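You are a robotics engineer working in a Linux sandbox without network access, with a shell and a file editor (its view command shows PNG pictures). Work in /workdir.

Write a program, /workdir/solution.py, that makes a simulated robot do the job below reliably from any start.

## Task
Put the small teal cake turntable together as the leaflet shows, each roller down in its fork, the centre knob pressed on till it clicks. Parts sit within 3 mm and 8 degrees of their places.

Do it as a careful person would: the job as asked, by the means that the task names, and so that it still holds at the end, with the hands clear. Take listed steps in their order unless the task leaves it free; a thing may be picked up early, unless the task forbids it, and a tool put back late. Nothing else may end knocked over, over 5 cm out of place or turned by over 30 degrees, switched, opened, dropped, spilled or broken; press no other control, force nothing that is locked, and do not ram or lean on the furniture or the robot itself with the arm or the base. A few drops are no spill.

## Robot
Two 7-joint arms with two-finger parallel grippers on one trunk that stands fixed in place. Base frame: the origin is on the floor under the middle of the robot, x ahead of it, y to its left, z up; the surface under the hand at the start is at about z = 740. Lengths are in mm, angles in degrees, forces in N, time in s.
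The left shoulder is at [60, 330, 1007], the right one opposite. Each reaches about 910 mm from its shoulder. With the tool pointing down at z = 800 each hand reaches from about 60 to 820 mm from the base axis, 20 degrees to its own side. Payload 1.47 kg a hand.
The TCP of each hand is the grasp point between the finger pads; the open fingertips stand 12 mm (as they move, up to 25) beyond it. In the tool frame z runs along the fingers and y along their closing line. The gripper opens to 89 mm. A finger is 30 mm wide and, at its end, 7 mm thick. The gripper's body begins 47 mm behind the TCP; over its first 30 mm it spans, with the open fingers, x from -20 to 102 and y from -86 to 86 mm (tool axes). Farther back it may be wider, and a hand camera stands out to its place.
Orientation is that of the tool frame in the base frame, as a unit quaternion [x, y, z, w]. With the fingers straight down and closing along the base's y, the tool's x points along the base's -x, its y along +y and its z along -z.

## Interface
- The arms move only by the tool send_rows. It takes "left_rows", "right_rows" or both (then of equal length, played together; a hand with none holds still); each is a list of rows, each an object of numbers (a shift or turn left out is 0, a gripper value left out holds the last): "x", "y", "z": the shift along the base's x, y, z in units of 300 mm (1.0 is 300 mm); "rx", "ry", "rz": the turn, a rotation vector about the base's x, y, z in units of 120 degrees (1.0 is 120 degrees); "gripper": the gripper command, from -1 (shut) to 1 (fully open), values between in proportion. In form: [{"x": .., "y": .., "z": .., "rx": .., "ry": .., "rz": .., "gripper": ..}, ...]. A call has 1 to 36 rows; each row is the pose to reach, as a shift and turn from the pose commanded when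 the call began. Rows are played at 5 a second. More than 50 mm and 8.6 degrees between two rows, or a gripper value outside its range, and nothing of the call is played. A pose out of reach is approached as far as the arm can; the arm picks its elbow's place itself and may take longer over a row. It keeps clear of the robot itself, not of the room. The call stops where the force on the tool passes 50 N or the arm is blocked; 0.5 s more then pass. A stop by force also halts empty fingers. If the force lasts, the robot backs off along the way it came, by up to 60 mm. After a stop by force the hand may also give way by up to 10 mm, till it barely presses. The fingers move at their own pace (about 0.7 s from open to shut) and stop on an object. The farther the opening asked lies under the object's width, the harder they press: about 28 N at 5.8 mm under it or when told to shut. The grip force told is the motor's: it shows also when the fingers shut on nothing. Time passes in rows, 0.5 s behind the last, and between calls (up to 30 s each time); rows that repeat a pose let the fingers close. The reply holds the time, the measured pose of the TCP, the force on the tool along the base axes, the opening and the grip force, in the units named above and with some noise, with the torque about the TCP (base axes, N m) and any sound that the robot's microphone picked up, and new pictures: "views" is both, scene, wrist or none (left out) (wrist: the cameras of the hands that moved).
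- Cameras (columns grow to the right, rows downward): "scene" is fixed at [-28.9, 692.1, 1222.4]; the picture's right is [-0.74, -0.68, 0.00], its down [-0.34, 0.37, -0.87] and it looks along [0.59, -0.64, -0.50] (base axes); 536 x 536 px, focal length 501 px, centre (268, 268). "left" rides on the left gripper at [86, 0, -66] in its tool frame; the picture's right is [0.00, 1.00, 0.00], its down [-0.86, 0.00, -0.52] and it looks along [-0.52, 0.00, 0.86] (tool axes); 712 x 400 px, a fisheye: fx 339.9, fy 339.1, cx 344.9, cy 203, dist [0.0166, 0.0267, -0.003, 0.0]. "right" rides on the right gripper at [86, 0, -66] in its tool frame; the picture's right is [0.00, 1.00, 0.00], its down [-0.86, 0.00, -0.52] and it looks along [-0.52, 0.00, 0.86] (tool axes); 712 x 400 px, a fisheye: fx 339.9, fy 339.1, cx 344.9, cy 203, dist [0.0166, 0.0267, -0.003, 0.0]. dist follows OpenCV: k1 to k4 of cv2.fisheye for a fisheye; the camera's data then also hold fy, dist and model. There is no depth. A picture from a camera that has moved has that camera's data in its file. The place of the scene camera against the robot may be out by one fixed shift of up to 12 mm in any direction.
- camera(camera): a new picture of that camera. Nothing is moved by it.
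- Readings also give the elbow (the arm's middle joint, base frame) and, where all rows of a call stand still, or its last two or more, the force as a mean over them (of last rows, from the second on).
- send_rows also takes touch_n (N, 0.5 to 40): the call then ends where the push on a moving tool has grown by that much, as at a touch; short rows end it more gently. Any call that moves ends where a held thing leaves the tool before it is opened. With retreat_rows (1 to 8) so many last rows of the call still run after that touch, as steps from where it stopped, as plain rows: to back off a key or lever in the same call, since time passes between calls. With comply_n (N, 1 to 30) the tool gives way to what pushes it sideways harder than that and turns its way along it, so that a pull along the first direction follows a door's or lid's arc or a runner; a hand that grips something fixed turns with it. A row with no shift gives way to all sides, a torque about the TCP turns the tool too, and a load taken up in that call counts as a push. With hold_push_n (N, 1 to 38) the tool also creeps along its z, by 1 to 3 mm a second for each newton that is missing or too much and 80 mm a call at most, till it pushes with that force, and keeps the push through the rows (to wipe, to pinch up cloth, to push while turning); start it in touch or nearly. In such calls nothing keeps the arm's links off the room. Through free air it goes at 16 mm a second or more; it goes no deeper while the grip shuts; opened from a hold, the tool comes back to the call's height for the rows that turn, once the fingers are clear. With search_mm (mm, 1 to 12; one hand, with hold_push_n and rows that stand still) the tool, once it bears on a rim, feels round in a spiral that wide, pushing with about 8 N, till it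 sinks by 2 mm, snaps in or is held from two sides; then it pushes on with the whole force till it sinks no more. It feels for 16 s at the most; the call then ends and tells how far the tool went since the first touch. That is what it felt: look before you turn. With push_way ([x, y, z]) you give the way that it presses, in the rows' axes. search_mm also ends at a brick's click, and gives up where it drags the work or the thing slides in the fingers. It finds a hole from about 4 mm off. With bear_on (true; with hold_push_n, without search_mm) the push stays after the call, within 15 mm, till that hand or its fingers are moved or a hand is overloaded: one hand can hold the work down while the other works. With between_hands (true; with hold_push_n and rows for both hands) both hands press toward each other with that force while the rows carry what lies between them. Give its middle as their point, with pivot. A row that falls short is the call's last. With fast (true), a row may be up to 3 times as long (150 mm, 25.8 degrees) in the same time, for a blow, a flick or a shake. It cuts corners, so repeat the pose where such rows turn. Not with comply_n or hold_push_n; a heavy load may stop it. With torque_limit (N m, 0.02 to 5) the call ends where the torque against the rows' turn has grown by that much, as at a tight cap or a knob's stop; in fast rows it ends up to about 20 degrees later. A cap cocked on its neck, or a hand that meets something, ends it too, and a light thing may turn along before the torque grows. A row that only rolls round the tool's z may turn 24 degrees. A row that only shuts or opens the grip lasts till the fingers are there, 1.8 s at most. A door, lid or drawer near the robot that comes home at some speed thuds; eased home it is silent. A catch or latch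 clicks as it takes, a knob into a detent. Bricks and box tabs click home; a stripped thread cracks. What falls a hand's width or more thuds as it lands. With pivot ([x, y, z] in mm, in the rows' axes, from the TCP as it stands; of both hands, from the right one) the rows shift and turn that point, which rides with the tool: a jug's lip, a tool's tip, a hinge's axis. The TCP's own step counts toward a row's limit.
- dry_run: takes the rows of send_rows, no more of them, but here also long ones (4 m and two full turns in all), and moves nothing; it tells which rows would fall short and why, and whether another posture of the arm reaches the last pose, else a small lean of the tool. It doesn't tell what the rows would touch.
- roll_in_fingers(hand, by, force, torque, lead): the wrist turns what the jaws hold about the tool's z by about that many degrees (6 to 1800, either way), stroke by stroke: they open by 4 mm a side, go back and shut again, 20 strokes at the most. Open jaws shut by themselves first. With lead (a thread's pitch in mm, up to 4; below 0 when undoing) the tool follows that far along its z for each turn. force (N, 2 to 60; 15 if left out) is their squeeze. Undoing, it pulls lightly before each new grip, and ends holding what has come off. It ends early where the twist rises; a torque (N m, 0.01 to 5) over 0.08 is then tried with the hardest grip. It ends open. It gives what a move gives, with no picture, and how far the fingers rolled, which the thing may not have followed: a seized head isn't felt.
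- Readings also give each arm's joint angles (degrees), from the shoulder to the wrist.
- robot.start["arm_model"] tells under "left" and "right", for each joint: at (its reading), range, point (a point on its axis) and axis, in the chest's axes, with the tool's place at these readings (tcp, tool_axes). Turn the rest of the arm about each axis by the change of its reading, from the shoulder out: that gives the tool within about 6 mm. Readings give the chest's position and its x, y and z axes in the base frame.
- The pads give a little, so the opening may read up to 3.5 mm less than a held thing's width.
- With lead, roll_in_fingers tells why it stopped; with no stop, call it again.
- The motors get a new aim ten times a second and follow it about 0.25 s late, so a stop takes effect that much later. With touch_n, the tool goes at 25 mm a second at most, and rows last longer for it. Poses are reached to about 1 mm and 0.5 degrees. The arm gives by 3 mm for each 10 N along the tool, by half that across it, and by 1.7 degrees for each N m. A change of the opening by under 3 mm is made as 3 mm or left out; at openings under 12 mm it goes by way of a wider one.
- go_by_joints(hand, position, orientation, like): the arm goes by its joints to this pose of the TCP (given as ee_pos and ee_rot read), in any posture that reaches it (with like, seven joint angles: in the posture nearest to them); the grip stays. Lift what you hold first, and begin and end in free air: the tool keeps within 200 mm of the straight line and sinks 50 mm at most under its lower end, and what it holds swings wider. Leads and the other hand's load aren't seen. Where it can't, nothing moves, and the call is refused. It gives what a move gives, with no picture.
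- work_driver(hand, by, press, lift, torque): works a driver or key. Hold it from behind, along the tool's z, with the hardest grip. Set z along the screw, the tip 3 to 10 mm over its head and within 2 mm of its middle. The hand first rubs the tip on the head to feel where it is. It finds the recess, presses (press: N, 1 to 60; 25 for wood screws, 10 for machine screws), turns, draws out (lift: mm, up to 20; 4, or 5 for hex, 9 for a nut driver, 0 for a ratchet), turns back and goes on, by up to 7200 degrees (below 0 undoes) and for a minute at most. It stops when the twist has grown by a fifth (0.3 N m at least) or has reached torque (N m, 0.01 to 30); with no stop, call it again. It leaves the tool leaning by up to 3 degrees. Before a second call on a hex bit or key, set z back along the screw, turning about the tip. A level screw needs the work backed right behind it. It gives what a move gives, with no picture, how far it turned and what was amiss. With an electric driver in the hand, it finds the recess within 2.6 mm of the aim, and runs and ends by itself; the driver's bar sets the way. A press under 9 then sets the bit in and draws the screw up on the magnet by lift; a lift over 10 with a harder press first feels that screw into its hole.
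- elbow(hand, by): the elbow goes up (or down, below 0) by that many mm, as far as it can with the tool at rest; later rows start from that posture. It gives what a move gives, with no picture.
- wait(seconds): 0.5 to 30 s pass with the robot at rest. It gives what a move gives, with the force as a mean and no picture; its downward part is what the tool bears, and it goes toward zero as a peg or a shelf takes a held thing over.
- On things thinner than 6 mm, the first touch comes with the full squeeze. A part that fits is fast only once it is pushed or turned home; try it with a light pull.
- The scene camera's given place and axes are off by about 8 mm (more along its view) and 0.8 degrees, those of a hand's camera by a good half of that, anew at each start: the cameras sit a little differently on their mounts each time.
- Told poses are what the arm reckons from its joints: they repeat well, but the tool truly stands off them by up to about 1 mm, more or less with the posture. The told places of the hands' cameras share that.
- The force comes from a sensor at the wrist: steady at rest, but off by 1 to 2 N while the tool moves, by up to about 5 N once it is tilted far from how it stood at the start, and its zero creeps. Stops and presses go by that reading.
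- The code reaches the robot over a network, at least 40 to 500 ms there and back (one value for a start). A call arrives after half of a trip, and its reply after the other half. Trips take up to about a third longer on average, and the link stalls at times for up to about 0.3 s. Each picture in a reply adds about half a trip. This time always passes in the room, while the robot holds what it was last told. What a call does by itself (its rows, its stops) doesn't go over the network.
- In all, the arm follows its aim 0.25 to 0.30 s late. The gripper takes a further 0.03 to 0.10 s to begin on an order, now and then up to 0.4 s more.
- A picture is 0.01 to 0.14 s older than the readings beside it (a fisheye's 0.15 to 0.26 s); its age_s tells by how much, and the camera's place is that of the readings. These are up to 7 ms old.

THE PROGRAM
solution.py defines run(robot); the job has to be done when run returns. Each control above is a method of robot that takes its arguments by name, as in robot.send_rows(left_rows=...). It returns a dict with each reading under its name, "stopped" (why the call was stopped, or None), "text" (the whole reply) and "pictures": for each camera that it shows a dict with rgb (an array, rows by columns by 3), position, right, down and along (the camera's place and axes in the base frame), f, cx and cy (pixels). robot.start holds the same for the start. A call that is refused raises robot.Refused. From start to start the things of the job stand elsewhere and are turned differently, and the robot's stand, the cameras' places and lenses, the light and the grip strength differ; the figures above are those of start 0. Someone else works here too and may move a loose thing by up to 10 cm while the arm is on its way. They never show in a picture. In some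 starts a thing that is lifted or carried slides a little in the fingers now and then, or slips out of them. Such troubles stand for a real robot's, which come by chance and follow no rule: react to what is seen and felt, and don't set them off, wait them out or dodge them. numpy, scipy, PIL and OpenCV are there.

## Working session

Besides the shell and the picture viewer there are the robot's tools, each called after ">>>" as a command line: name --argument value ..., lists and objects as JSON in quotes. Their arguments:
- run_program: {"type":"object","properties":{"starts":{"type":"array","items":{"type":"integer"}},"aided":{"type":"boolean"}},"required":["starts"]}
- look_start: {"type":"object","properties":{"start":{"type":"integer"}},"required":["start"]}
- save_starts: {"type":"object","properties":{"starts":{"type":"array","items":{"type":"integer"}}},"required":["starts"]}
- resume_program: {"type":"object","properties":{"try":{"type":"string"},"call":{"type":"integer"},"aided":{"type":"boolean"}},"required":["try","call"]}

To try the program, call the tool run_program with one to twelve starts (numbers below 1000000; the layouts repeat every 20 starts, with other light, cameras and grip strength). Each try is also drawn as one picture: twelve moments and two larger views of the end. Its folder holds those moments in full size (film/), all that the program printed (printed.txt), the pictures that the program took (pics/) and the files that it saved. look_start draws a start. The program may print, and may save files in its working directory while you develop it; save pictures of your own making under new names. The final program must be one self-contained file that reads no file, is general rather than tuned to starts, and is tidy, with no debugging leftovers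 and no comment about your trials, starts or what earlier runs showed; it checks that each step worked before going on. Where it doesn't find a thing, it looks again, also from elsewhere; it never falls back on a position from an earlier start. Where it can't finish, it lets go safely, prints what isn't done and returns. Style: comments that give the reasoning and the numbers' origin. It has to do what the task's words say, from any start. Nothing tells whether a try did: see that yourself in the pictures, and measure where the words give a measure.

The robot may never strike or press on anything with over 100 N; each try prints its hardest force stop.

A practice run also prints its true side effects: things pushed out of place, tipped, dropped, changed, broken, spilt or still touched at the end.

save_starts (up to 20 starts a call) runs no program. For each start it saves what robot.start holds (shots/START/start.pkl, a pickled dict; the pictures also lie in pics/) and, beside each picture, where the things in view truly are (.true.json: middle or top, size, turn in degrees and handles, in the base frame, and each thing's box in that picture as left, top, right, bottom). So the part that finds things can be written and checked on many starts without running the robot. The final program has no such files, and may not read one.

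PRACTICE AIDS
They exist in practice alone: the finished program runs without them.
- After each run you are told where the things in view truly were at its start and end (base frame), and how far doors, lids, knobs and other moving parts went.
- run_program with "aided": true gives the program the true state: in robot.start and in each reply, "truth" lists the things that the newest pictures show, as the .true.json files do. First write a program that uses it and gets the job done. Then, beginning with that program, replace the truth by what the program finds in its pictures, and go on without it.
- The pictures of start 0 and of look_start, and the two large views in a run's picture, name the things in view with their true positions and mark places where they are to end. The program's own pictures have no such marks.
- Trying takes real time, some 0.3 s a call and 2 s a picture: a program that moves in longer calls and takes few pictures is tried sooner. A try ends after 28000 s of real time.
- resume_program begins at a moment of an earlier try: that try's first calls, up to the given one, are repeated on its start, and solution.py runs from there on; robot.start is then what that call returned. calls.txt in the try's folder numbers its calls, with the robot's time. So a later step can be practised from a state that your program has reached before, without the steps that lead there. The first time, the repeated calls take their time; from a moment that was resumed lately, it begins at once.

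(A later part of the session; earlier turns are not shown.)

```bash
cd /workdir; ls dev runs | head -120; wc -l dev/p*.py dev/footer.py; cat dev/build.sh
```

```text
dev:
a.png
base.py
build.sh
ex1.py
ex2.py
ex20.py
ex21.py
ex22.py
ex3.py
ex4.py
ex5.py
ex6.py
ex7.py
ex8.py
ex9.py
footer.py
heL0.pkl
m1.py
m2.py
m3.py
m4.py
m5.py
m6.py
old
p1_head.py
p2_v021.py
p2_vision.py
p3_hand.py
p3_v021.py
p4_job.py
p4_v021.py
t1.py
t10.py
t11.py
t11.txt
t12.py
t13.py
t14.py
t15.py
t16.py
t17.py
t18.py
t19.py
t2.py
t20.py
t3.py
t4.py
t5.py
t6.py
t7.py
t8.py
t9.py
tv.py
vis.py

runs:
002_start0
003_start0
004_start0
005_start0
006_start0
008_start0
009_start0
010_start0
010_start1
010_start2
011_start0
011_start3
012_start0
012_start1
012_start3
013_start0
013_start2
013_start3
014_start3
015_start0
016_start0
017_start10
017_start11
017_start4
017_start5
017_start6
017_start7
017_start8
017_start9
018_start0
018_start1
018_start2
018_start3
018_start4
018_start5
018_start6
018_start7
018_start8
018_start9
019_start10
019_start11
019_start12
019_start13
019_start14
019_start15
019_start16
019_start17
019_start18
019_start19
020_start0
021_start1
021_start2
021_start3
021_start4
022_start0
023_start16
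023_start3
024_start17
024_start5
   118 dev/p1_head.py
   487 dev/p2_v021.py
   524 dev/p2_vision.py
   140 dev/p3_hand.py
   134 dev/p3_v021.py
   564 dev/p4_job.py
   529 dev/p4_v021.py
    34 dev/footer.py
  2530 total
#!/bin/bash
cd /workdir/dev
if [ "$1" = final ]; then cat p1_head.py p2_vision.py p3_hand.py p4_job.py > ../solution.py; else cat p1_head.py p2_vision.py p3_hand.py p4_job.py footer.py $1 > ../solution.py; fi
python3 -m py_compile ../solution.py && wc -l ../solution.py; rm -rf ../__pycache__
```

```bash
cd /workdir; cat dev/p1_head.py dev/p3_hand.py
```

```text
"""Assemble the small cake turntable in the order of its leaflet.

1 foot (stays where it stands), 2 bush onto the spindle, 3 roller cage over the bush,
4 five rollers into the forks, 5 platter onto the spindle, 6 knob pressed on till it clicks.

The fits leave 1.5 to 2.5 mm of lead-in, less than the error of the hand camera's given
mount, so that camera is first calibrated on the foot's track. Every part is then located by
fitting its outline to the pictures: before it is gripped, in the fingers, and once in place.
The work goes in rounds. Each begins with a look at the turntable and does what is missing
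there, so a part that was moved, has slipped or did not go home is simply taken up again.

Lengths are in mm, angles in degrees, forces in N.
"""
import itertools
import math
import re

import cv2
import numpy as np
from scipy import ndimage
from scipy.optimize import least_squares
from scipy.spatial.transform import Rotation

# The sizes of the parts, here and in their shapes below, were measured in calibrated pictures.
TABLE_Z = 740.0          # from the task; the calibration refines it
TRACK_H = 20.3           # the foot's grey track above the table
SPINDLE_H = 41.7         # the spindle's tip above the track
FORK_R = 52.0            # a roller's centre from the spindle
HOLE_AT = 31.0           # the platter's two finger holes from its middle
POCKET_H = 8.0           # a roller in the holder above one on the table
LEAFLET_SLOPE = 0.505    # the leaflet leans back by this much for each mm of height

X, Y, Z = np.eye(3)


def turn(axes, degrees):
    return Rotation.from_euler(axes, degrees, degrees=True).as_matrix()


def wrap(angle, period=360.0):
    return (angle + period / 2) % period - period / 2


def bearing(vector):
    return math.degrees(math.atan2(vector[1], vector[0]))


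def apart(a, b):
    """Distance between two places, seen from above."""
    return math.hypot(a[0] - b[0], a[1] - b[1])


def angle_between(a, b):
    """Of two unit vectors."""
    return math.degrees(math.acos(np.clip(a @ b, -1, 1)))


def box(xs, ys, zs):
    return np.array(list(itertools.product(xs, ys, zs)), float)


def circle(radius, z=0.0, count=48):
    angles = np.arange(count) * 2 * np.pi / count
    return np.column_stack([radius * np.cos(angles), radius * np.sin(angles), np.full(count, z)])


def tip_reach(opening):
    """How far the fingertips stand beyond the TCP: they swing on 55 mm links, 12 mm when open."""
    return math.sqrt(55.0 ** 2 - (opening / 2 - 8.9) ** 2) - 30.0


def tool_axes(yaw, lean=0.0):
    """Fingers down, the camera looking towards yaw. A lean above 0 takes the wrist to its side."""
    return turn('ZY', (yaw, 180 - lean))


class Pose:
    """A place with three axes. A part's z is the axis of its bore or axle."""

    def __init__(self, place, axes=np.eye(3)):
        self.place, self.axes = np.array(place, float), axes
        self.axis = axes[:, 2]

    def __call__(self, points):
        return points @ self.axes.T + self.place

    def __matmul__(self, inner):
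        return Pose(self(inner.place), self.axes @ inner.axes)

    def __add__(self, shift):
        return Pose(self.place + shift, self.axes)

    def inverse(self):
        return Pose(-self.place @ self.axes, self.axes.T)

    def turned(self, own_axis, degrees):
        return Pose(self.place, self.axes @ turn(own_axis, degrees))

    def at_height(self, z):
        return Pose((*self.place[:2], z), self.axes)

    @property
    def tilt(self):
        return angle_between(self.axis, Z)

    @property
    def yaw(self):
        return bearing(self.axes[:, 1]) - 90


def grip_pose(lean, offset, roll, depth, width):
    """The tool's pose for a grip on a part at the origin, offset from the fingers' middle.

    The lowest corner of the open fingertips (30 by 7 mm) comes to lie depth under the origin.
    """
    axes = turn('x', roll) @ tool_axes(0, lean)
    corner = (box((-15, 15), (-width / 2 - 11, width / 2 + 11), (tip_reach(width),)) @ axes[2]).min()
    return Pose(-axes @ (offset, 0, (corner + depth - offset * axes[2, 0]) / axes[2, 2]), axes)


# -------------------------------------------------------------------------------------- hands

class Unfinished(Exception):
    """The job can't go on."""


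class Mishap(Exception):
    """This go at a step failed; the step may be tried again."""


OPEN = 89.0
GIVE = 0.42             # mm that the arm yields for each newton along the tool, as measured
FIRMEST = 38.0          # the most that hold_push_n takes
SHOULDER = np.array([60.0, 330.0, 1007.0])      # the left one, whose arm does the work
STRETCH = 22            # rows to a call: at 8 degrees each they stay under half a turn
CAMERA_AT, CAMERA_LOOKS = np.array([86.0, 0.0, -66.0]), np.array([-0.517, 0.0, 0.856])


def wrist_yaw(tool):
    """Between -90 and 270, the span that the last joint covers without unwinding."""
    return wrap(tool.yaw - 90) + 90


def between(start, goal, step):
    """Poses of the tool on the straight way, at most step mm and 8 degrees apart."""
    yaw, last_yaw = wrist_yaw(start), wrist_yaw(goal)
    leaning, last_leaning = turn('z', -yaw) @ start.axes, turn('z', -last_yaw) @ goal.axes
    swing = Rotation.from_matrix(last_leaning @ leaning.T).as_rotvec(degrees=True)
    shift = goal.place - start.place
    count = math.ceil(max(np.linalg.norm(shift) / step, math.hypot(last_yaw - yaw, *swing) / 8, 1))
    return [Pose(start.place + done * shift, turn('z', yaw + done * (last_yaw - yaw))
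                 @ Rotation.from_rotvec(done * swing, degrees=True).as_matrix() @ leaning)
            for done in np.arange(1, count + 1) / count]


def hand_outline(opening):
    """Points on the outside of the gripper, in the tool frame."""
    inner, tip = opening / 2, tip_reach(opening)
    half = np.vstack([
        box((-15, -5, 5, 15), (inner, inner + 7), (tip,)),          # fingertip
        box((-15, 0, 15), (inner + 11,), (tip - 9, tip - 40)),      # finger
        box((-7, 7), (53 + 0.37 * opening,), (-48,)),               # knuckle
        box((-20, 28), (0, 26, 52), (-47,)),                        # body
        box((-37, 37), (0, 42), (-150, -200, -250)),                # wrist
        box((-55,), (15,), (-85, -118)),                            # the box on its back
        box((75, 107), (15,), (-66, -97))])                         # camera
    return np.vstack([half, half * (1, -1, 1)])


class Hand:
    """One arm with its gripper and camera."""

    def __init__(self, robot, side):
        self.robot, self.side = robot, side
        self.mount = np.zeros(6)
        self.heard_snap = False
        self.take(robot.start)
        self.aim = self.pose        # the pose that the rows of the next call start from

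    def take(self, reply):
        self.reply = reply
        self.pose = Pose(reply[self.side + '_ee_pos'],
                         Rotation.from_quat(reply[self.side + '_ee_rot']).as_matrix())
        self.opening = reply[self.side + '_grip_width']
        self.force = np.array(reply[self.side + '_contact_force'], float)
        self.joints = reply[self.side + '_joint angles']
        self.heard_snap |= bool(re.search(r'heard:.*(snap|click)', reply['text']))

    def call(self, control, **arguments):
        """Gives why the call was stopped, or None."""
        try:
            self.take(control(**arguments))
        except self.robot.Refused as refusal:
            raise Mishap(f'a call was refused: {refusal}')
        return self.reply['stopped']

    def send(self, rows, **options):
        return self.call(self.robot.send_rows, **{self.side + '_rows': rows}, **options)

    def row(self, pose):
        swing = Rotation.from_matrix(pose.axes @ self.aim.axes.T).as_rotvec(degrees=True)
        return dict(zip(('x', 'y', 'z', 'rx', 'ry', 'rz'),
                        map(float, [*(pose.place - self.aim.place) / 300, *swing / 120])))

    def go(self, *goals, step=40.0, **options):
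        """Go through the poses, step mm a row at the most. Gives why it was stopped, or None."""
        way = [self.aim]
        for goal in goals:
            way += between(way[-1], goal, step)
        for first in range(1, len(way), STRETCH):
            stretch = way[first:first + STRETCH]
            stopped = self.send([self.row(pose) for pose in stretch], **options)
            miss = self.pose.place - stretch[-1].place
            both = Rotation.from_matrix([stretch[-1].axes, self.pose.axes])
            if stopped or np.linalg.norm(miss) > 6 or (both[0] * both[1].inv()).magnitude() > 0.045:
                self.aim = self.pose
                return stopped or 'the arm fell short'
            # A call ends some 0.4 mm off, anew each time, so only part of a miss is worth chasing.
            self.aim = Pose(stretch[-1].place + 0.4 * miss, both.mean([0.6, 0.4]).as_matrix())
        return None

    def move(self, *goals, **options):
        """A move that has to arrive."""
        stopped = self.go(*goals, **options)
        if stopped:
            raise Mishap(stopped)

    def unwind(self, goal, joints):
        self.call(self.robot.go_by_joints, hand=self.side, position=goal.place.tolist(),
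                  orientation=Rotation.from_matrix(goal.axes).as_quat().tolist(), like=joints)
        self.aim = self.pose

    def grip(self, opening):
        self.send([{'gripper': opening / 44.5 - 1}])

    def wait(self, seconds):
        self.call(self.robot.wait, seconds=seconds)

    def look(self):
        """A picture is up to 0.26 s older than its camera's place, so the arm rests first."""
        self.wait(0.5)
        return View(self.robot.camera(camera=self.side)['pictures'][self.side], self)

    def press(self, force):
        """Push down for 2.4 s, then take the load off."""
        rest = self.force[2]
        # Under load the arm yields away from its shoulder; a slant of 1 in 10 makes up for that.
        inward = (SHOULDER - self.pose.place) * (1, 1, 0)
        way = 0.1 * inward / np.linalg.norm(inward) - Z
        stopped = self.send([{}] * 12, hold_push_n=min(force, FIRMEST), push_way=way.tolist())
        if force > FIRMEST and not stopped:
            self.send([{'z': -GIVE * (force - FIRMEST) / 300}] * 4)
        # Fingers that opened under the arm's spring would shoot down past the part.
        for _ in range(4):
            self.aim = self.pose
            if self.force[2] - rest < 3:
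                break
            self.go(self.pose + GIVE * (self.force[2] - rest) * Z, step=4)
```

```bash
cd /workdir; cat dev/p2_vision.py
```

```text
# ---------------------------------------------------------------------------------- pictures

MAP_STEP = 1.5          # mm per pixel of the pictures redrawn as seen from above


class View:
    """A hand camera's picture, with the geometry to go between pixels and the room."""

    def __init__(self, picture, hand):
        self.hand = hand
        self.rgb = picture['rgb'].astype(np.float32)
        u, _, vt = np.linalg.svd(np.column_stack([picture[k] for k in ('right', 'down', 'along')]))
        self.axes, self.place = u @ vt, np.array(picture['position'], float)
        self.focal = np.array([picture['f'], picture['fy']])
        self.centre = np.array([picture['cx'], picture['cy']])
        self.dist = picture['dist']
        self.colours = {}
        self.free = self._mask_fingers(hand)

    def project(self, points, mount=None):
        """Pixels of points. mount is the camera's shift and turn from its given place."""
        mount = self.hand.mount if mount is None else mount
        q = ((points - self.place) @ self.axes - mount[:3]) @ turn('xyz', mount[3:])
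        off_axis = np.hypot(q[..., 0], q[..., 1]) + 1e-9
        angle = np.arctan2(off_axis, q[..., 2])
        bent = angle * np.polyval([*self.dist[::-1], 1.0], angle ** 2)
        return q[..., :2] * (bent / off_axis)[..., None] * self.focal + self.centre

    def _mask_fingers(self, hand):
        """Where the picture shows the room: not the fingers and their links, not the lens' rim."""
        free = (self.rgb.max(axis=2) > 0).astype(np.uint8)
        free = cv2.erode(cv2.morphologyEx(free, cv2.MORPH_CLOSE, np.ones((15, 15))), np.ones((7, 7)))
        inner, tip = hand.opening / 2, tip_reach(hand.opening)
        for side in (-1, 1):
            pad = box((-16, 16), (side * (inner - 0.5), side * (inner + 9)), (tip - 45, tip + 1))
            link = box((-17, 19), (side * inner, side * (inner + 28)), (tip - 60, tip - 36))
            for piece in (pad, link):
                pixels = self.project(hand.pose(piece)).round().astype(np.int32)
                cv2.fillConvexPoly(free, cv2.convexHull(pixels), 0)
        return cv2.erode(free, np.ones((5, 5)), borderValue=0).astype(np.float32)

    def colour(self, name):
        """How much of a colour each pixel has. Mostly as ratios, so that the light drops out."""
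        if name not in self.colours:
            r, g, b = cv2.split(cv2.GaussianBlur(self.rgb, (0, 0), 0.7) + 6)
            self.colours[name] = {
                'teal': lambda: (g - r) / (g + r),
                # A pure ratio would spread the pink into the black of the forks.
                'pink': lambda: 3.3 * (r + b - 2 * g) / (r + b + 2 * g + 400),
                'wood': lambda: (r - b) / (r + b),
                'gold': lambda: self._yellower_than_wood((r + g) / 2, b),
                'dark': lambda: -0.3 * np.log(r + g + b),
                # Dark and colourless: a shadow is dark too, but keeps the colour of its ground.
                'black': lambda: self.colour('dark') - 1.5 * np.hypot(r - g, r - b) / (r + g + b + 30),
            }[name]()
        return self.colours[name]

    def _yellower_than_wood(self, yellow, blue):
        """Bronze lacks blue by the same amount on its bright top and its dark side."""
        wood = (self.colour('wood') > 0.12) & (yellow > np.percentile(yellow, 30))
        if not wood.any():
            return np.zeros_like(yellow)
        lack = np.median((blue / yellow)[wood]) * yellow - blue
        return np.maximum(1.5 * lack / np.median(yellow[wood]), -0.2)

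    def shows(self, points):
        return sample(self.free, self.project(points)) > 0.99

    def read(self, colour, points):
        return sample(self.colour(colour), self.project(points))

    def from_above(self, colour, z):
        """The picture redrawn on the level z: its points, their colour, and which are in sight."""
        along = self.axes[:, 2]
        middle = self.place + along * (z - self.place[2]) / along[2]
        steps = np.arange(-200, 201) * MAP_STEP
        plane = middle + steps[:, None, None] * Y + steps[:, None] * X
        pixels = self.project(plane).astype(np.float32)
        return (plane, cv2.remap(self.colour(colour), pixels, None, cv2.INTER_LINEAR),
                cv2.remap(self.free, pixels, None, cv2.INTER_NEAREST))

    def eye(self):
        return self.place + self.axes @ self.hand.mount[:3]


def sample(image, pixels):
    """The image between its pixels; 0 outside it."""
    return ndimage.map_coordinates(image, [pixels[..., 1], pixels[..., 0]], order=1)


# ------------------------------------------------------------------------------------ shapes

class Rings:
    """Flat circles, each (centre, radius, colour, side, half).

    side is 1 where the colour lies inside the circle, else -1. half is 1 or -1 where only the
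    half near to or far from the camera shows as an edge, else 0.
    """

    def __init__(self, circles):
        self.circles = circles

    def outline(self, view, pose):
        """Points of the part, the picture's direction out of the colour there, and the colour."""
        edges = []
        for centre, radius, colour, side, half in self.circles:
            points = circle(radius, count=int(24 + radius)) + centre
            pixels = view.project(pose(points))
            along = np.roll(pixels, -1, axis=0) - np.roll(pixels, 1, axis=0)
            normals = along[:, ::-1] * (1, -1) / np.linalg.norm(along, axis=1)[:, None]
            outward = np.sign(np.sum(normals * (pixels - pixels.mean(axis=0))))
            keep = half * (points - centre) @ (pose.inverse()(view.place) - centre) >= 0
            edges.append((points[keep], normals[keep] * outward * side, colour))
        return edges


class Solid:
    """A part of one colour made of convex pieces. Its outline below 'floor' may be hidden."""

    def __init__(self, colour, pieces, floor=-np.inf):
        self.colour, self.pieces, self.floor = colour, pieces, floor

    def outline(self, view, pose):
        covered = np.zeros(view.free.shape, np.uint8)
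        points, normals = [], []
        for piece in self.pieces:
            pixels = view.project(pose(piece))
            order = cv2.convexHull(pixels.astype(np.float32), returnPoints=False)[:, 0]
            cv2.fillConvexPoly(covered, (pixels[order] * 16).round().astype(np.int32), 1, shift=4)
            loop = np.append(order, order[0])
            sides = np.diff(pixels[loop], axis=0)
            lengths = np.linalg.norm(sides, axis=1) + 1e-9
            ends = np.append(0, np.cumsum(lengths))
            at = np.arange(1.0, ends[-1], 2.5)          # a point every 2.5 pixels
            side = np.searchsorted(ends, at) - 1
            points.append(np.column_stack([np.interp(at, ends, c) for c in piece[loop].T]))
            normals.append(sides[side][:, ::-1] * (1, -1) / lengths[side][:, None])
        points, normals = np.vstack(points), np.vstack(normals)
        pixels = view.project(pose(points))
        keep = points @ pose.axes[2] > self.floor
        for beyond in (2.0, 3.5):                       # only edges against the background
            keep &= sample(covered, pixels + beyond * normals) == 0
        return [(points[keep], normals[keep], self.colour)]


def turned_piece(*profile):
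    return np.vstack([circle(radius, z) for radius, z in profile])


def cage_pieces():
    """The hub and five arms; each fork is two cheeks, two side bars and four posts."""
    arm = [box((17, 42), (-3.8, 3.8), (0, 5))]
    for side in (-1, 1):
        cheek = (FORK_R + side * 7, FORK_R + side * 10.8)
        arm.append(box(cheek, (-15, 15), (0, 7.2)))
        arm.append(box((44, 60), (side * 12, side * 15), (0, 4.5)))
        post = ((3, 7), (11, 7), (7.8, 16.8), (5, 16.8), (3, 12))
        arm += [np.array([[r, way * t, z] for r in cheek for t, z in post]) for way in (-1, 1)]
    pieces = [piece @ turn('z', 72 * k).T for k in range(5) for piece in arm]
    return [piece - 9 * Z for piece in [turned_piece((18, 0), (18, 17.4)), *pieces]]


# The foot's origin is the middle of its track, the platter's the middle of its top, and that of
# the others their centre. The platter has two raised teal rings; through its finger holes the
# dark shows between the near top edge and the far bottom edge of its 8 mm plate.
FOOT = Rings([((0, 0, 0), 44.0, 'teal', 1, 0), ((0, 0, 0), 60.0, 'teal', -1, 0)])
PLATTER = Rings([((0, 0, 0.8), radius, 'teal', side, 0)
                 for radius, side in ((58.4, -1), (63.7, 1), (78.4, -1), (83.7, 1))]
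                + [((0, at, z), 14.0, 'dark', 1, half)
                   for at in (-HOLE_AT, HOLE_AT) for z, half in ((0, 1), (-8, -1))])
BUSH = Solid('gold', [turned_piece((9.8, -9.5), (11, -8.3), (11, 8.3), (9.8, 9.5))])
KNOB = Solid('teal', [turned_piece((11, -7.5), (11, 5.5), (9, 7.5))])
CAGE = Solid('black', cage_pieces())
ROLLER = Solid('pink', [turned_piece((10, -6), (11, -5), (11, 5), (10, 6))],
               floor=-6.0)                              # the rest may be in a pocket or a fork


# ----------------------------------------------------------------------------------- fitting

EDGE_STEP = 0.05        # least change of a colour over two pixels that counts as an edge
EDGE_NOISE = 1.5        # pixels; more than one edge's scatter, as neighbours share their errors
MOUNT_SPREAD = (5, 5, 5, 0.5, 0.5, 0.5)      # the error of a hand camera's given place and axes
SEEN = 0.45             # share of its outline that a part shows even beside and behind others


def find_edges(view, shape, pose, window, mount=None):
    """Look across the expected outline, window pixels either way, for the colour's steepest drop.

    Gives the part's points, the normals, the edges' pixels, and how many points were in sight.
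    """
    steps = np.arange(-window - 1, window + 1.01, 0.25)
    middles = steps[4:-4]
    found, in_sight = [], 0
    for points, normals, colour in shape.outline(view, pose):
        pixels = view.project(pose(points), mount)
        across = pixels[:, None] + normals[:, None] * steps[:, None]
        free = sample(view.free, across).min(axis=1, initial=1) > 0.99
        profile = sample(view.colour(colour), across)
        drop = profile[:, :-8] - profile[:, 8:]
        peak, at = drop.max(axis=1), drop.argmax(axis=1)
        weight = np.clip(drop - 0.6 * peak[:, None], 0, None) * (abs(middles - middles[at, None]) < 2.1)
        offset = weight @ middles / (weight.sum(axis=1) + 1e-9)
        good = free & (peak > EDGE_STEP) & (at > 0) & (at < len(middles) - 1)
        found.append((points[good], normals[good], (pixels + normals * offset[:, None])[good]))
        in_sight += free.sum()
    return *(np.vstack(column) for column in zip(*found)), in_sight


def fit(views, shape, pose, sideways, height, tilt=0, spin=0, windows=(8, 6, 4, 3), calibrate=False):
    """Move a shape onto its edges in the views; with calibrate, the camera's mount too.

    sideways, height, tilt and spin tell how far the pose may be off (0: it is known). Gives the
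    pose and the share of the outline within 1.2 pixels of an edge, in the worst of the views.
    """
    hand = views[0].hand
    # The unknowns: the pose's shift and turn, the mount, and the pixels by which blur swells it.
    first = np.array([*np.zeros(6), *hand.mount, 0.0])
    spread = np.array([sideways, sideways, height, tilt, tilt, spin,
                       *np.multiply(MOUNT_SPREAD, calibrate), 0.3])
    free, now = np.flatnonzero(spread), first.copy()

    def pose_at(state):
        return (pose + state[:3]).turned('xyz', state[3:6])

    def misses(state):
        moved = pose_at(state)
        return [np.sum((view.project(moved(points), state[6:12]) - pixels) * normals, axis=1) + state[12]
                for view, (points, normals, pixels, _) in zip(views, edges)]

    for window in windows:
        edges = [find_edges(view, shape, pose_at(now), window, now[6:12]) for view in views]
        miss = np.concatenate(misses(now))
        slopes = np.column_stack([(np.concatenate(misses(now + 0.01 * np.eye(13)[i])) - miss) / 0.01
                                  for i in free])
        prior, step = spread[free] ** -2, np.zeros(len(free))
        for scale in np.geomspace(window, window / 4, 8):      # stray edges count ever less
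            weight = 1 / (1 + ((miss + slopes @ step) / scale) ** 2) / EDGE_NOISE ** 2
            step = -np.linalg.solve(slopes.T * weight @ slopes + np.diag(prior),
                                    slopes.T * weight @ miss + prior * (now - first)[free])
        now[free] += step
    share = min(np.sum(abs(miss) < 1.2) / max(in_sight, 20)
                for miss, (*_, in_sight) in zip(misses(now), edges))
    if calibrate:
        hand.mount = now[6:12]
    return pose_at(now), share


def best_of(fits):
    return max(fits, key=lambda result: result[1])


# ------------------------------------------------------------------------------------- parts

# A hold is the tool's lean, the part's place across the fingers' width, and the tool's roll to
# the side. Leaning fingers reach deep enough with their lower corner only, and beside another
# thing they have to stand aside. A fallen part is taken so that the wrist can stand it up.
HOLDS = ((0, 0, 0), (0, 7, 0), (0, -7, 0), (10, 6, 0), (18, 8, 0), (25, 8, 0), (-12, -7, 0))
TURNING_HOLDS = ((20, -1, 0), (-50, -6, 0), (0, 0, 0), (0, 7, 0), (0, -7, 0))


class Part:
    """A kind of part. Unless a kind says otherwise it is small, round and stands upright.

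    colour, contrast       what it stands out by, and about half of what a true one gives
    radius, below, above   its extent from its origin
    width, gap             what the fingers close on, and their tips' height above its underside
    seat                   its origin above the track when it is in place
    rim                    stopped higher than this above its seat, it has not found its way in
    push, thumb            the push that the grip bears, and the opening for pressing on its top
    """

    tilt = 0                    # of its axis when it is in place
    either_way = False          # whether its two ends are alike
    spins = range(0, 360, 10)   # the turns about its axis at which the fingers fit it
    holds = HOLDS
    sure = SEEN                 # the share of its outline that tells it from other things
    pattern_turns = (0,)
    pattern_heights = (0,)      # above its place on the table; a plain spot is found at any

    def depth(self, pose, up=Z):
        """How far the part reaches down from its origin."""
        along = abs(pose.axis @ up)
        return self.below * along + self.radius * math.sqrt(max(0.0, 1 - along ** 2))

    def askew(self, pose):
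        return abs(pose.tilt - self.tilt) > 12

    def posts(self, pose):
        """The part as upright cylinders that the hand has to miss: place, radius, top."""
        return [(pose.place, self.radius, pose.place[2] + self.depth(pose) + self.above - self.below)]

    def outline(self):
        """Points on its faces, too close together for the spindle to pass unnoticed."""
        radii = np.linspace(0, self.radius, 2 + int(self.radius / 20))
        return np.vstack([circle(r, z, 1 + int(r / 2)) for r in radii for z in (-self.below, self.above)])

    def grips(self, pose):
        """For each way to hold the part, the poses of the tool that take it so."""
        holds, gap = self.holds, self.gap
        if pose.tilt < 25:
            frames = [pose.turned('z', spin) for spin in self.spins]
        else:       # the fingers close level, across the axis
            yaws = self.spins if pose.tilt > 155 else bearing(pose.axis) + np.array([0, 180])
            frames = [Pose(pose.place).turned('z', yaw) for yaw in yaws]
            if self.askew(pose):
                holds, gap = TURNING_HOLDS, 2.5
        depth = self.depth(pose, frames[0].axis) - gap
        return [[frame @ grip_pose(*hold, depth, self.width) for frame in frames] for hold in holds]

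    def pattern(self, radius, angle):
        """Where, seen from above, the part has its colour and where it has not."""
        return radius < 12, (radius > 20) & (radius < 26)

    def starts(self, views, pose):
        """Poses to fit from, each with how far its tilt may be off: upright, then lying."""
        return [(Pose(pose.place), 0.3)] + [(Pose(pose.place, turn('ZY', (yaw, 90))), 12)
                                            for yaw in range(0, 180, 30)]

    def candidates(self, view, z):
        """Rough poses, the clearest first, of what looks like this part with its origin at z."""
        plane, colour, seen = view.from_above(self.colour, z)
        # Less of the colour than the table has is no contrast, or a gap in the cage would be gold.
        colour = np.maximum(colour, np.median(colour[seen > 0])) * seen

        def mean_under(mask):
            kernel = mask.astype(np.float32) / mask.sum()
            total, cover = (cv2.filter2D(image, -1, kernel, borderType=cv2.BORDER_CONSTANT)
                            for image in (colour, seen))
            return np.where(cover > 0.55, total / np.maximum(cover, 0.55), np.nan)

        span = int(max(self.radius + 8, 27) / MAP_STEP)
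        y, x = np.mgrid[-span:span + 1, -span:span + 1] * MAP_STEP
        scores = []
        for yaw in self.pattern_turns:
            inside, outside = self.pattern(np.hypot(x, y), np.degrees(np.arctan2(y, x)) - yaw)
            scores.append(np.nan_to_num(mean_under(inside) - mean_under(outside)))
        best, turns = np.max(scores, axis=0), np.take(self.pattern_turns, np.argmax(scores, axis=0))
        peaks = np.argwhere((best > self.contrast) & (best == ndimage.maximum_filter(best, span)))
        peaks = sorted(map(tuple, peaks), key=lambda peak: -best[peak])[:12]
        return [Pose(plane[peak]).turned('z', turns[peak]) for peak in peaks]

    def fit(self, views, pose, sideways, height, tilt=0, **options):
        return fit(views, self.shape, pose, sideways, height, tilt, 10 * (self.radius > 50), **options)

    def match(self, views, pose):
        """The best fit of this part near a rough place, however it lies."""
        return best_of(self.fit(views, start, 5, 5, tilt) for start, tilt in self.starts(views, pose))

    def sight(self, views, table, possible):
        """Poses of this part, the surest first, where the rays of two views meet at a possible place."""
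        found, tried = [], []
        for height in self.pattern_heights:
            rays = [(view, pose) for view in views
                    for pose in self.candidates(view, table + self.below + height)]
            for (view, pose), (other, other_pose) in itertools.combinations(rays, 2):
                if view is other or apart(pose.place, other_pose.place) > 60:
                    continue
                place, miss = crossing(view.eye(), pose.place, other.eye(), other_pose.place)
                lowest = place + max(0, table + self.below - place[2]) * Z
                if miss < 7 and lowest[2] - place[2] < 20 and possible(lowest) and all(np.linalg.norm(place - p) > 12 for p in tried):
                    tried.append(place)
                    pose, share = self.match([view, other], Pose(place, pose.axes))
                    if (share > self.sure and possible(pose.place)
                            and all(apart(pose.place, p.place) > 12 for p, _ in found)):
                        found.append((pose, share))
            if found:
                break
        return [pose for pose, _ in sorted(found, key=lambda result: -result[1])]


def crossing(start, through, other_start, other_through):
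    """Where two rays pass nearest to each other, and by how much they miss."""
    ways = np.column_stack([through - start, other_start - other_through])
    lengths = np.linalg.lstsq(ways, other_start - start, rcond=None)[0]
    one, other = start + lengths[0] * ways[:, 0], other_start - lengths[1] * ways[:, 1]
    return (one + other) / 2, np.linalg.norm(one - other)


class Foot(Part):
    name, shape, colour, contrast = 'foot', FOOT, 'teal', 0.12
    radius, below, above = 80.0, TRACK_H, 0.0

    def posts(self, pose):
        return super().posts(pose) + [(pose.place, 6.0, pose.place[2] + SPINDLE_H)]

    def pattern(self, radius, angle):
        return (abs(radius - 33) < 7) | (abs(radius - 69) < 5), abs(radius - 52) < 5

    def starts(self, views, pose):
        return [(pose, 0)]


class Bush(Part):
    name, shape, colour, contrast, sure = 'bush', BUSH, 'gold', 0.05, 0.6
    radius, below, above, width, gap = 11.0, 9.5, 9.5, 22.0, 3.0
    seat, rim, push, thumb = 9.5, 36.0, 22.0, 14.0
    either_way = True


class Cage(Part):
    """Taken by its hub, above the arms."""

    name, shape, colour, contrast = 'cage', CAGE, 'black', 0.2
    radius, below, above, width, gap = 65.0, 9.0, 9.0, 36.0, 7.0
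    seat, rim, push, thumb = 9.0, 17.0, 22.0, 24.0
    pattern_turns, pattern_heights = range(0, 72, 6), (0, 25)

    def forks(self, pose):
        """The poses of the five rollers in it."""
        return [pose.turned('z', 72 * k) @ Pose((FORK_R, 0, 2), turn('y', 90)) for k in range(5)]

    def posts(self, pose):
        return [(pose.place, 18.0, pose.place[2] + 9)] + [(fork.place, 19.0, fork.place[2] + 11)
                                                          for fork in self.forks(pose)]

    def pattern(self, radius, angle):
        angle = np.radians(wrap(angle, 72))
        out, across = radius * np.cos(angle), abs(radius * np.sin(angle))
        inside = (radius < 17) | ((out < 63) & (across < np.where(out < 41, 3.5, 14)))
        return inside, (radius > 24) & (radius < 70) & (across > np.where(out < 37, 9, 20))

    def starts(self, views, pose):
        return [(pose, 0.3), (pose, 10)]


class Roller(Part):
    """Taken by its tread, so high that the fingertips clear the holder and the fork's cheeks."""

    name, shape, colour, contrast = 'roller', ROLLER, 'pink', 0.1
    radius, below, above, width, gap = 11.0, 6.0, 6.0, 22.0, 5.5
    seat, rim, push, thumb = 11.0, 7.0, 0.0, 0.0
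    tilt, either_way = 90, True
    # On the round tread the tool may roll, which takes its knuckles away from the leaflet's edge.
    holds = HOLDS + tuple((*hold, roll) for hold in ((0, 0), (0, 7), (10, 8)) for roll in (-7, 7))

    def starts(self, views, pose):
        """On its tread, or tipped over onto the end of its axle, which then stands at 43 degrees."""
        return [(Pose(pose.place, turn('ZY', (yaw, tilt))), 12)
                for tilt, turns in ((90, 180), (43, 360)) for yaw in range(0, turns, 45)]


class Platter(Part):
    """The 30 mm fingers are wider than its finger holes, so they lean and dip one corner in."""

    name, shape, colour, contrast, sure = 'platter', PLATTER, 'teal', 0.06, 0.3
    radius, below, above, width, gap = 95.0, 18.0, 1.0, 34.0, 13.5
    seat, rim, push, thumb = 30.7, 16.0, 10.0, 14.0
    spins, holds = (0, 180), ((-35, -13.7, 0),)

    def candidates(self, view, z):
        """Each thin teal line that is one of its rings tells its place and tilt."""
        plane, colour, seen = view.from_above(self.colour, z)
        thin = cv2.morphologyEx(colour, cv2.MORPH_TOPHAT, np.ones((9, 9))) * seen > self.contrast
        lines, _ = ndimage.label(thin & (colour > 0))
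        eye, poses = view.eye(), []

        def pose_at(state):
            return Pose(state[:3], turn('xy', state[3:]))

        def misses(state, points, radius):
            pose, rays = pose_at(state), points - eye
            hits = eye + rays * ((pose.place - eye) @ pose.axis / (rays @ pose.axis))[:, None]
            return np.linalg.norm(hits - pose.place, axis=1) - radius

        for line in np.flatnonzero(np.bincount(lines.ravel()) > 350)[1:]:    # about half a ring
            points = plane[lines == line][::7]
            for radius in (61, 81):
                ring = least_squares(misses, [*points.mean(axis=0), 0, 0], args=(points, radius),
                                     loss='soft_l1', max_nfev=30)
                if np.median(abs(ring.fun)) < 2.5 and -20 < ring.x[2] - z < 70:
                    poses.append(pose_at(ring.x))
        return poses

    def starts(self, views, pose):
        """The rings don't tell where the finger holes are, so go round and look for the dark."""
        ring = pose(circle(HOLE_AT, -4, 180))
        dark = sum(view.read('dark', ring) * view.shows(ring) for view in views)
        seen = sum(view.shows(ring) for view in views)
        dark = (dark[:90] + dark[90:]) / np.maximum(seen[:90] + seen[90:], 1)
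        holes = 2 * np.argmax(ndimage.gaussian_filter1d(np.where(dark, dark, dark.min()), 6, mode='wrap'))
        return [(pose.turned('z', holes - 90), 5)]


class Knob(Part):
    """Its snap takes more than the grip bears, so it is set on the spindle and then pressed from above."""

    name, shape, colour, contrast, sure = 'knob', KNOB, 'teal', 0.15, 0.6
    radius, below, above, width, gap = 11.0, 7.5, 7.5, 22.0, 3.0
    seat, rim, push, thumb = 39.5, 14.0, 0.0, 0.0

    def with_bore_below(self, view, pose):
        """The outline hardly tells its ends apart, but the bore is darker than its rim by 0.2 or more."""
        if pose.axis @ (view.place - pose.place) < 0:
            pose = pose.turned('x', 180)
        middle, rim = (view.read('dark', pose(circle(radius, self.above))) for radius in (2.5, 7.5))
        return pose.turned('x', 180) if np.percentile(middle, 80) > np.median(rim) + 0.09 else pose


THE_FOOT, THE_BUSH, THE_CAGE, A_ROLLER, THE_PLATTER, THE_KNOB = (
    kind() for kind in (Foot, Bush, Cage, Roller, Platter, Knob))


def find_leaflet(views, foot):
    """The left end of the leaflet's lower edge, with y along that edge; None if it isn't seen.

    The edge is the longest straight line behind the foot with wood before it and paper behind.
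    """
    xs, ys = np.arange(70, 320, 2.0), np.arange(-150, 400, 3.0)
    best, corner = 0.0, None
    for yaw in np.arange(-9, 9.1, 1.5):
        frame = Pose(foot.place - TRACK_H * Z).turned('z', yaw)
        before, behind = (frame(box(xs + side, ys, (0,))) for side in (-2.5, 2.5))
        votes = 0
        for view in views:
            # Wood and paper differ by about 0.2 in this colour; half of that decides.
            paler = np.clip(view.read('wood', before) - view.read('wood', behind), 0, 0.2)
            votes = votes + (paler - 0.1) * view.shows(before) * view.shows(behind)
        runs = np.cumsum(votes.reshape(len(xs), len(ys)), axis=1)
        if runs.max() > best:
            best, (i, j) = runs.max(), np.unravel_index(runs.argmax(), runs.shape)
            corner = frame @ Pose((xs[i], ys[j] + 1.5, 0))
    return corner if best > 3 else None
```

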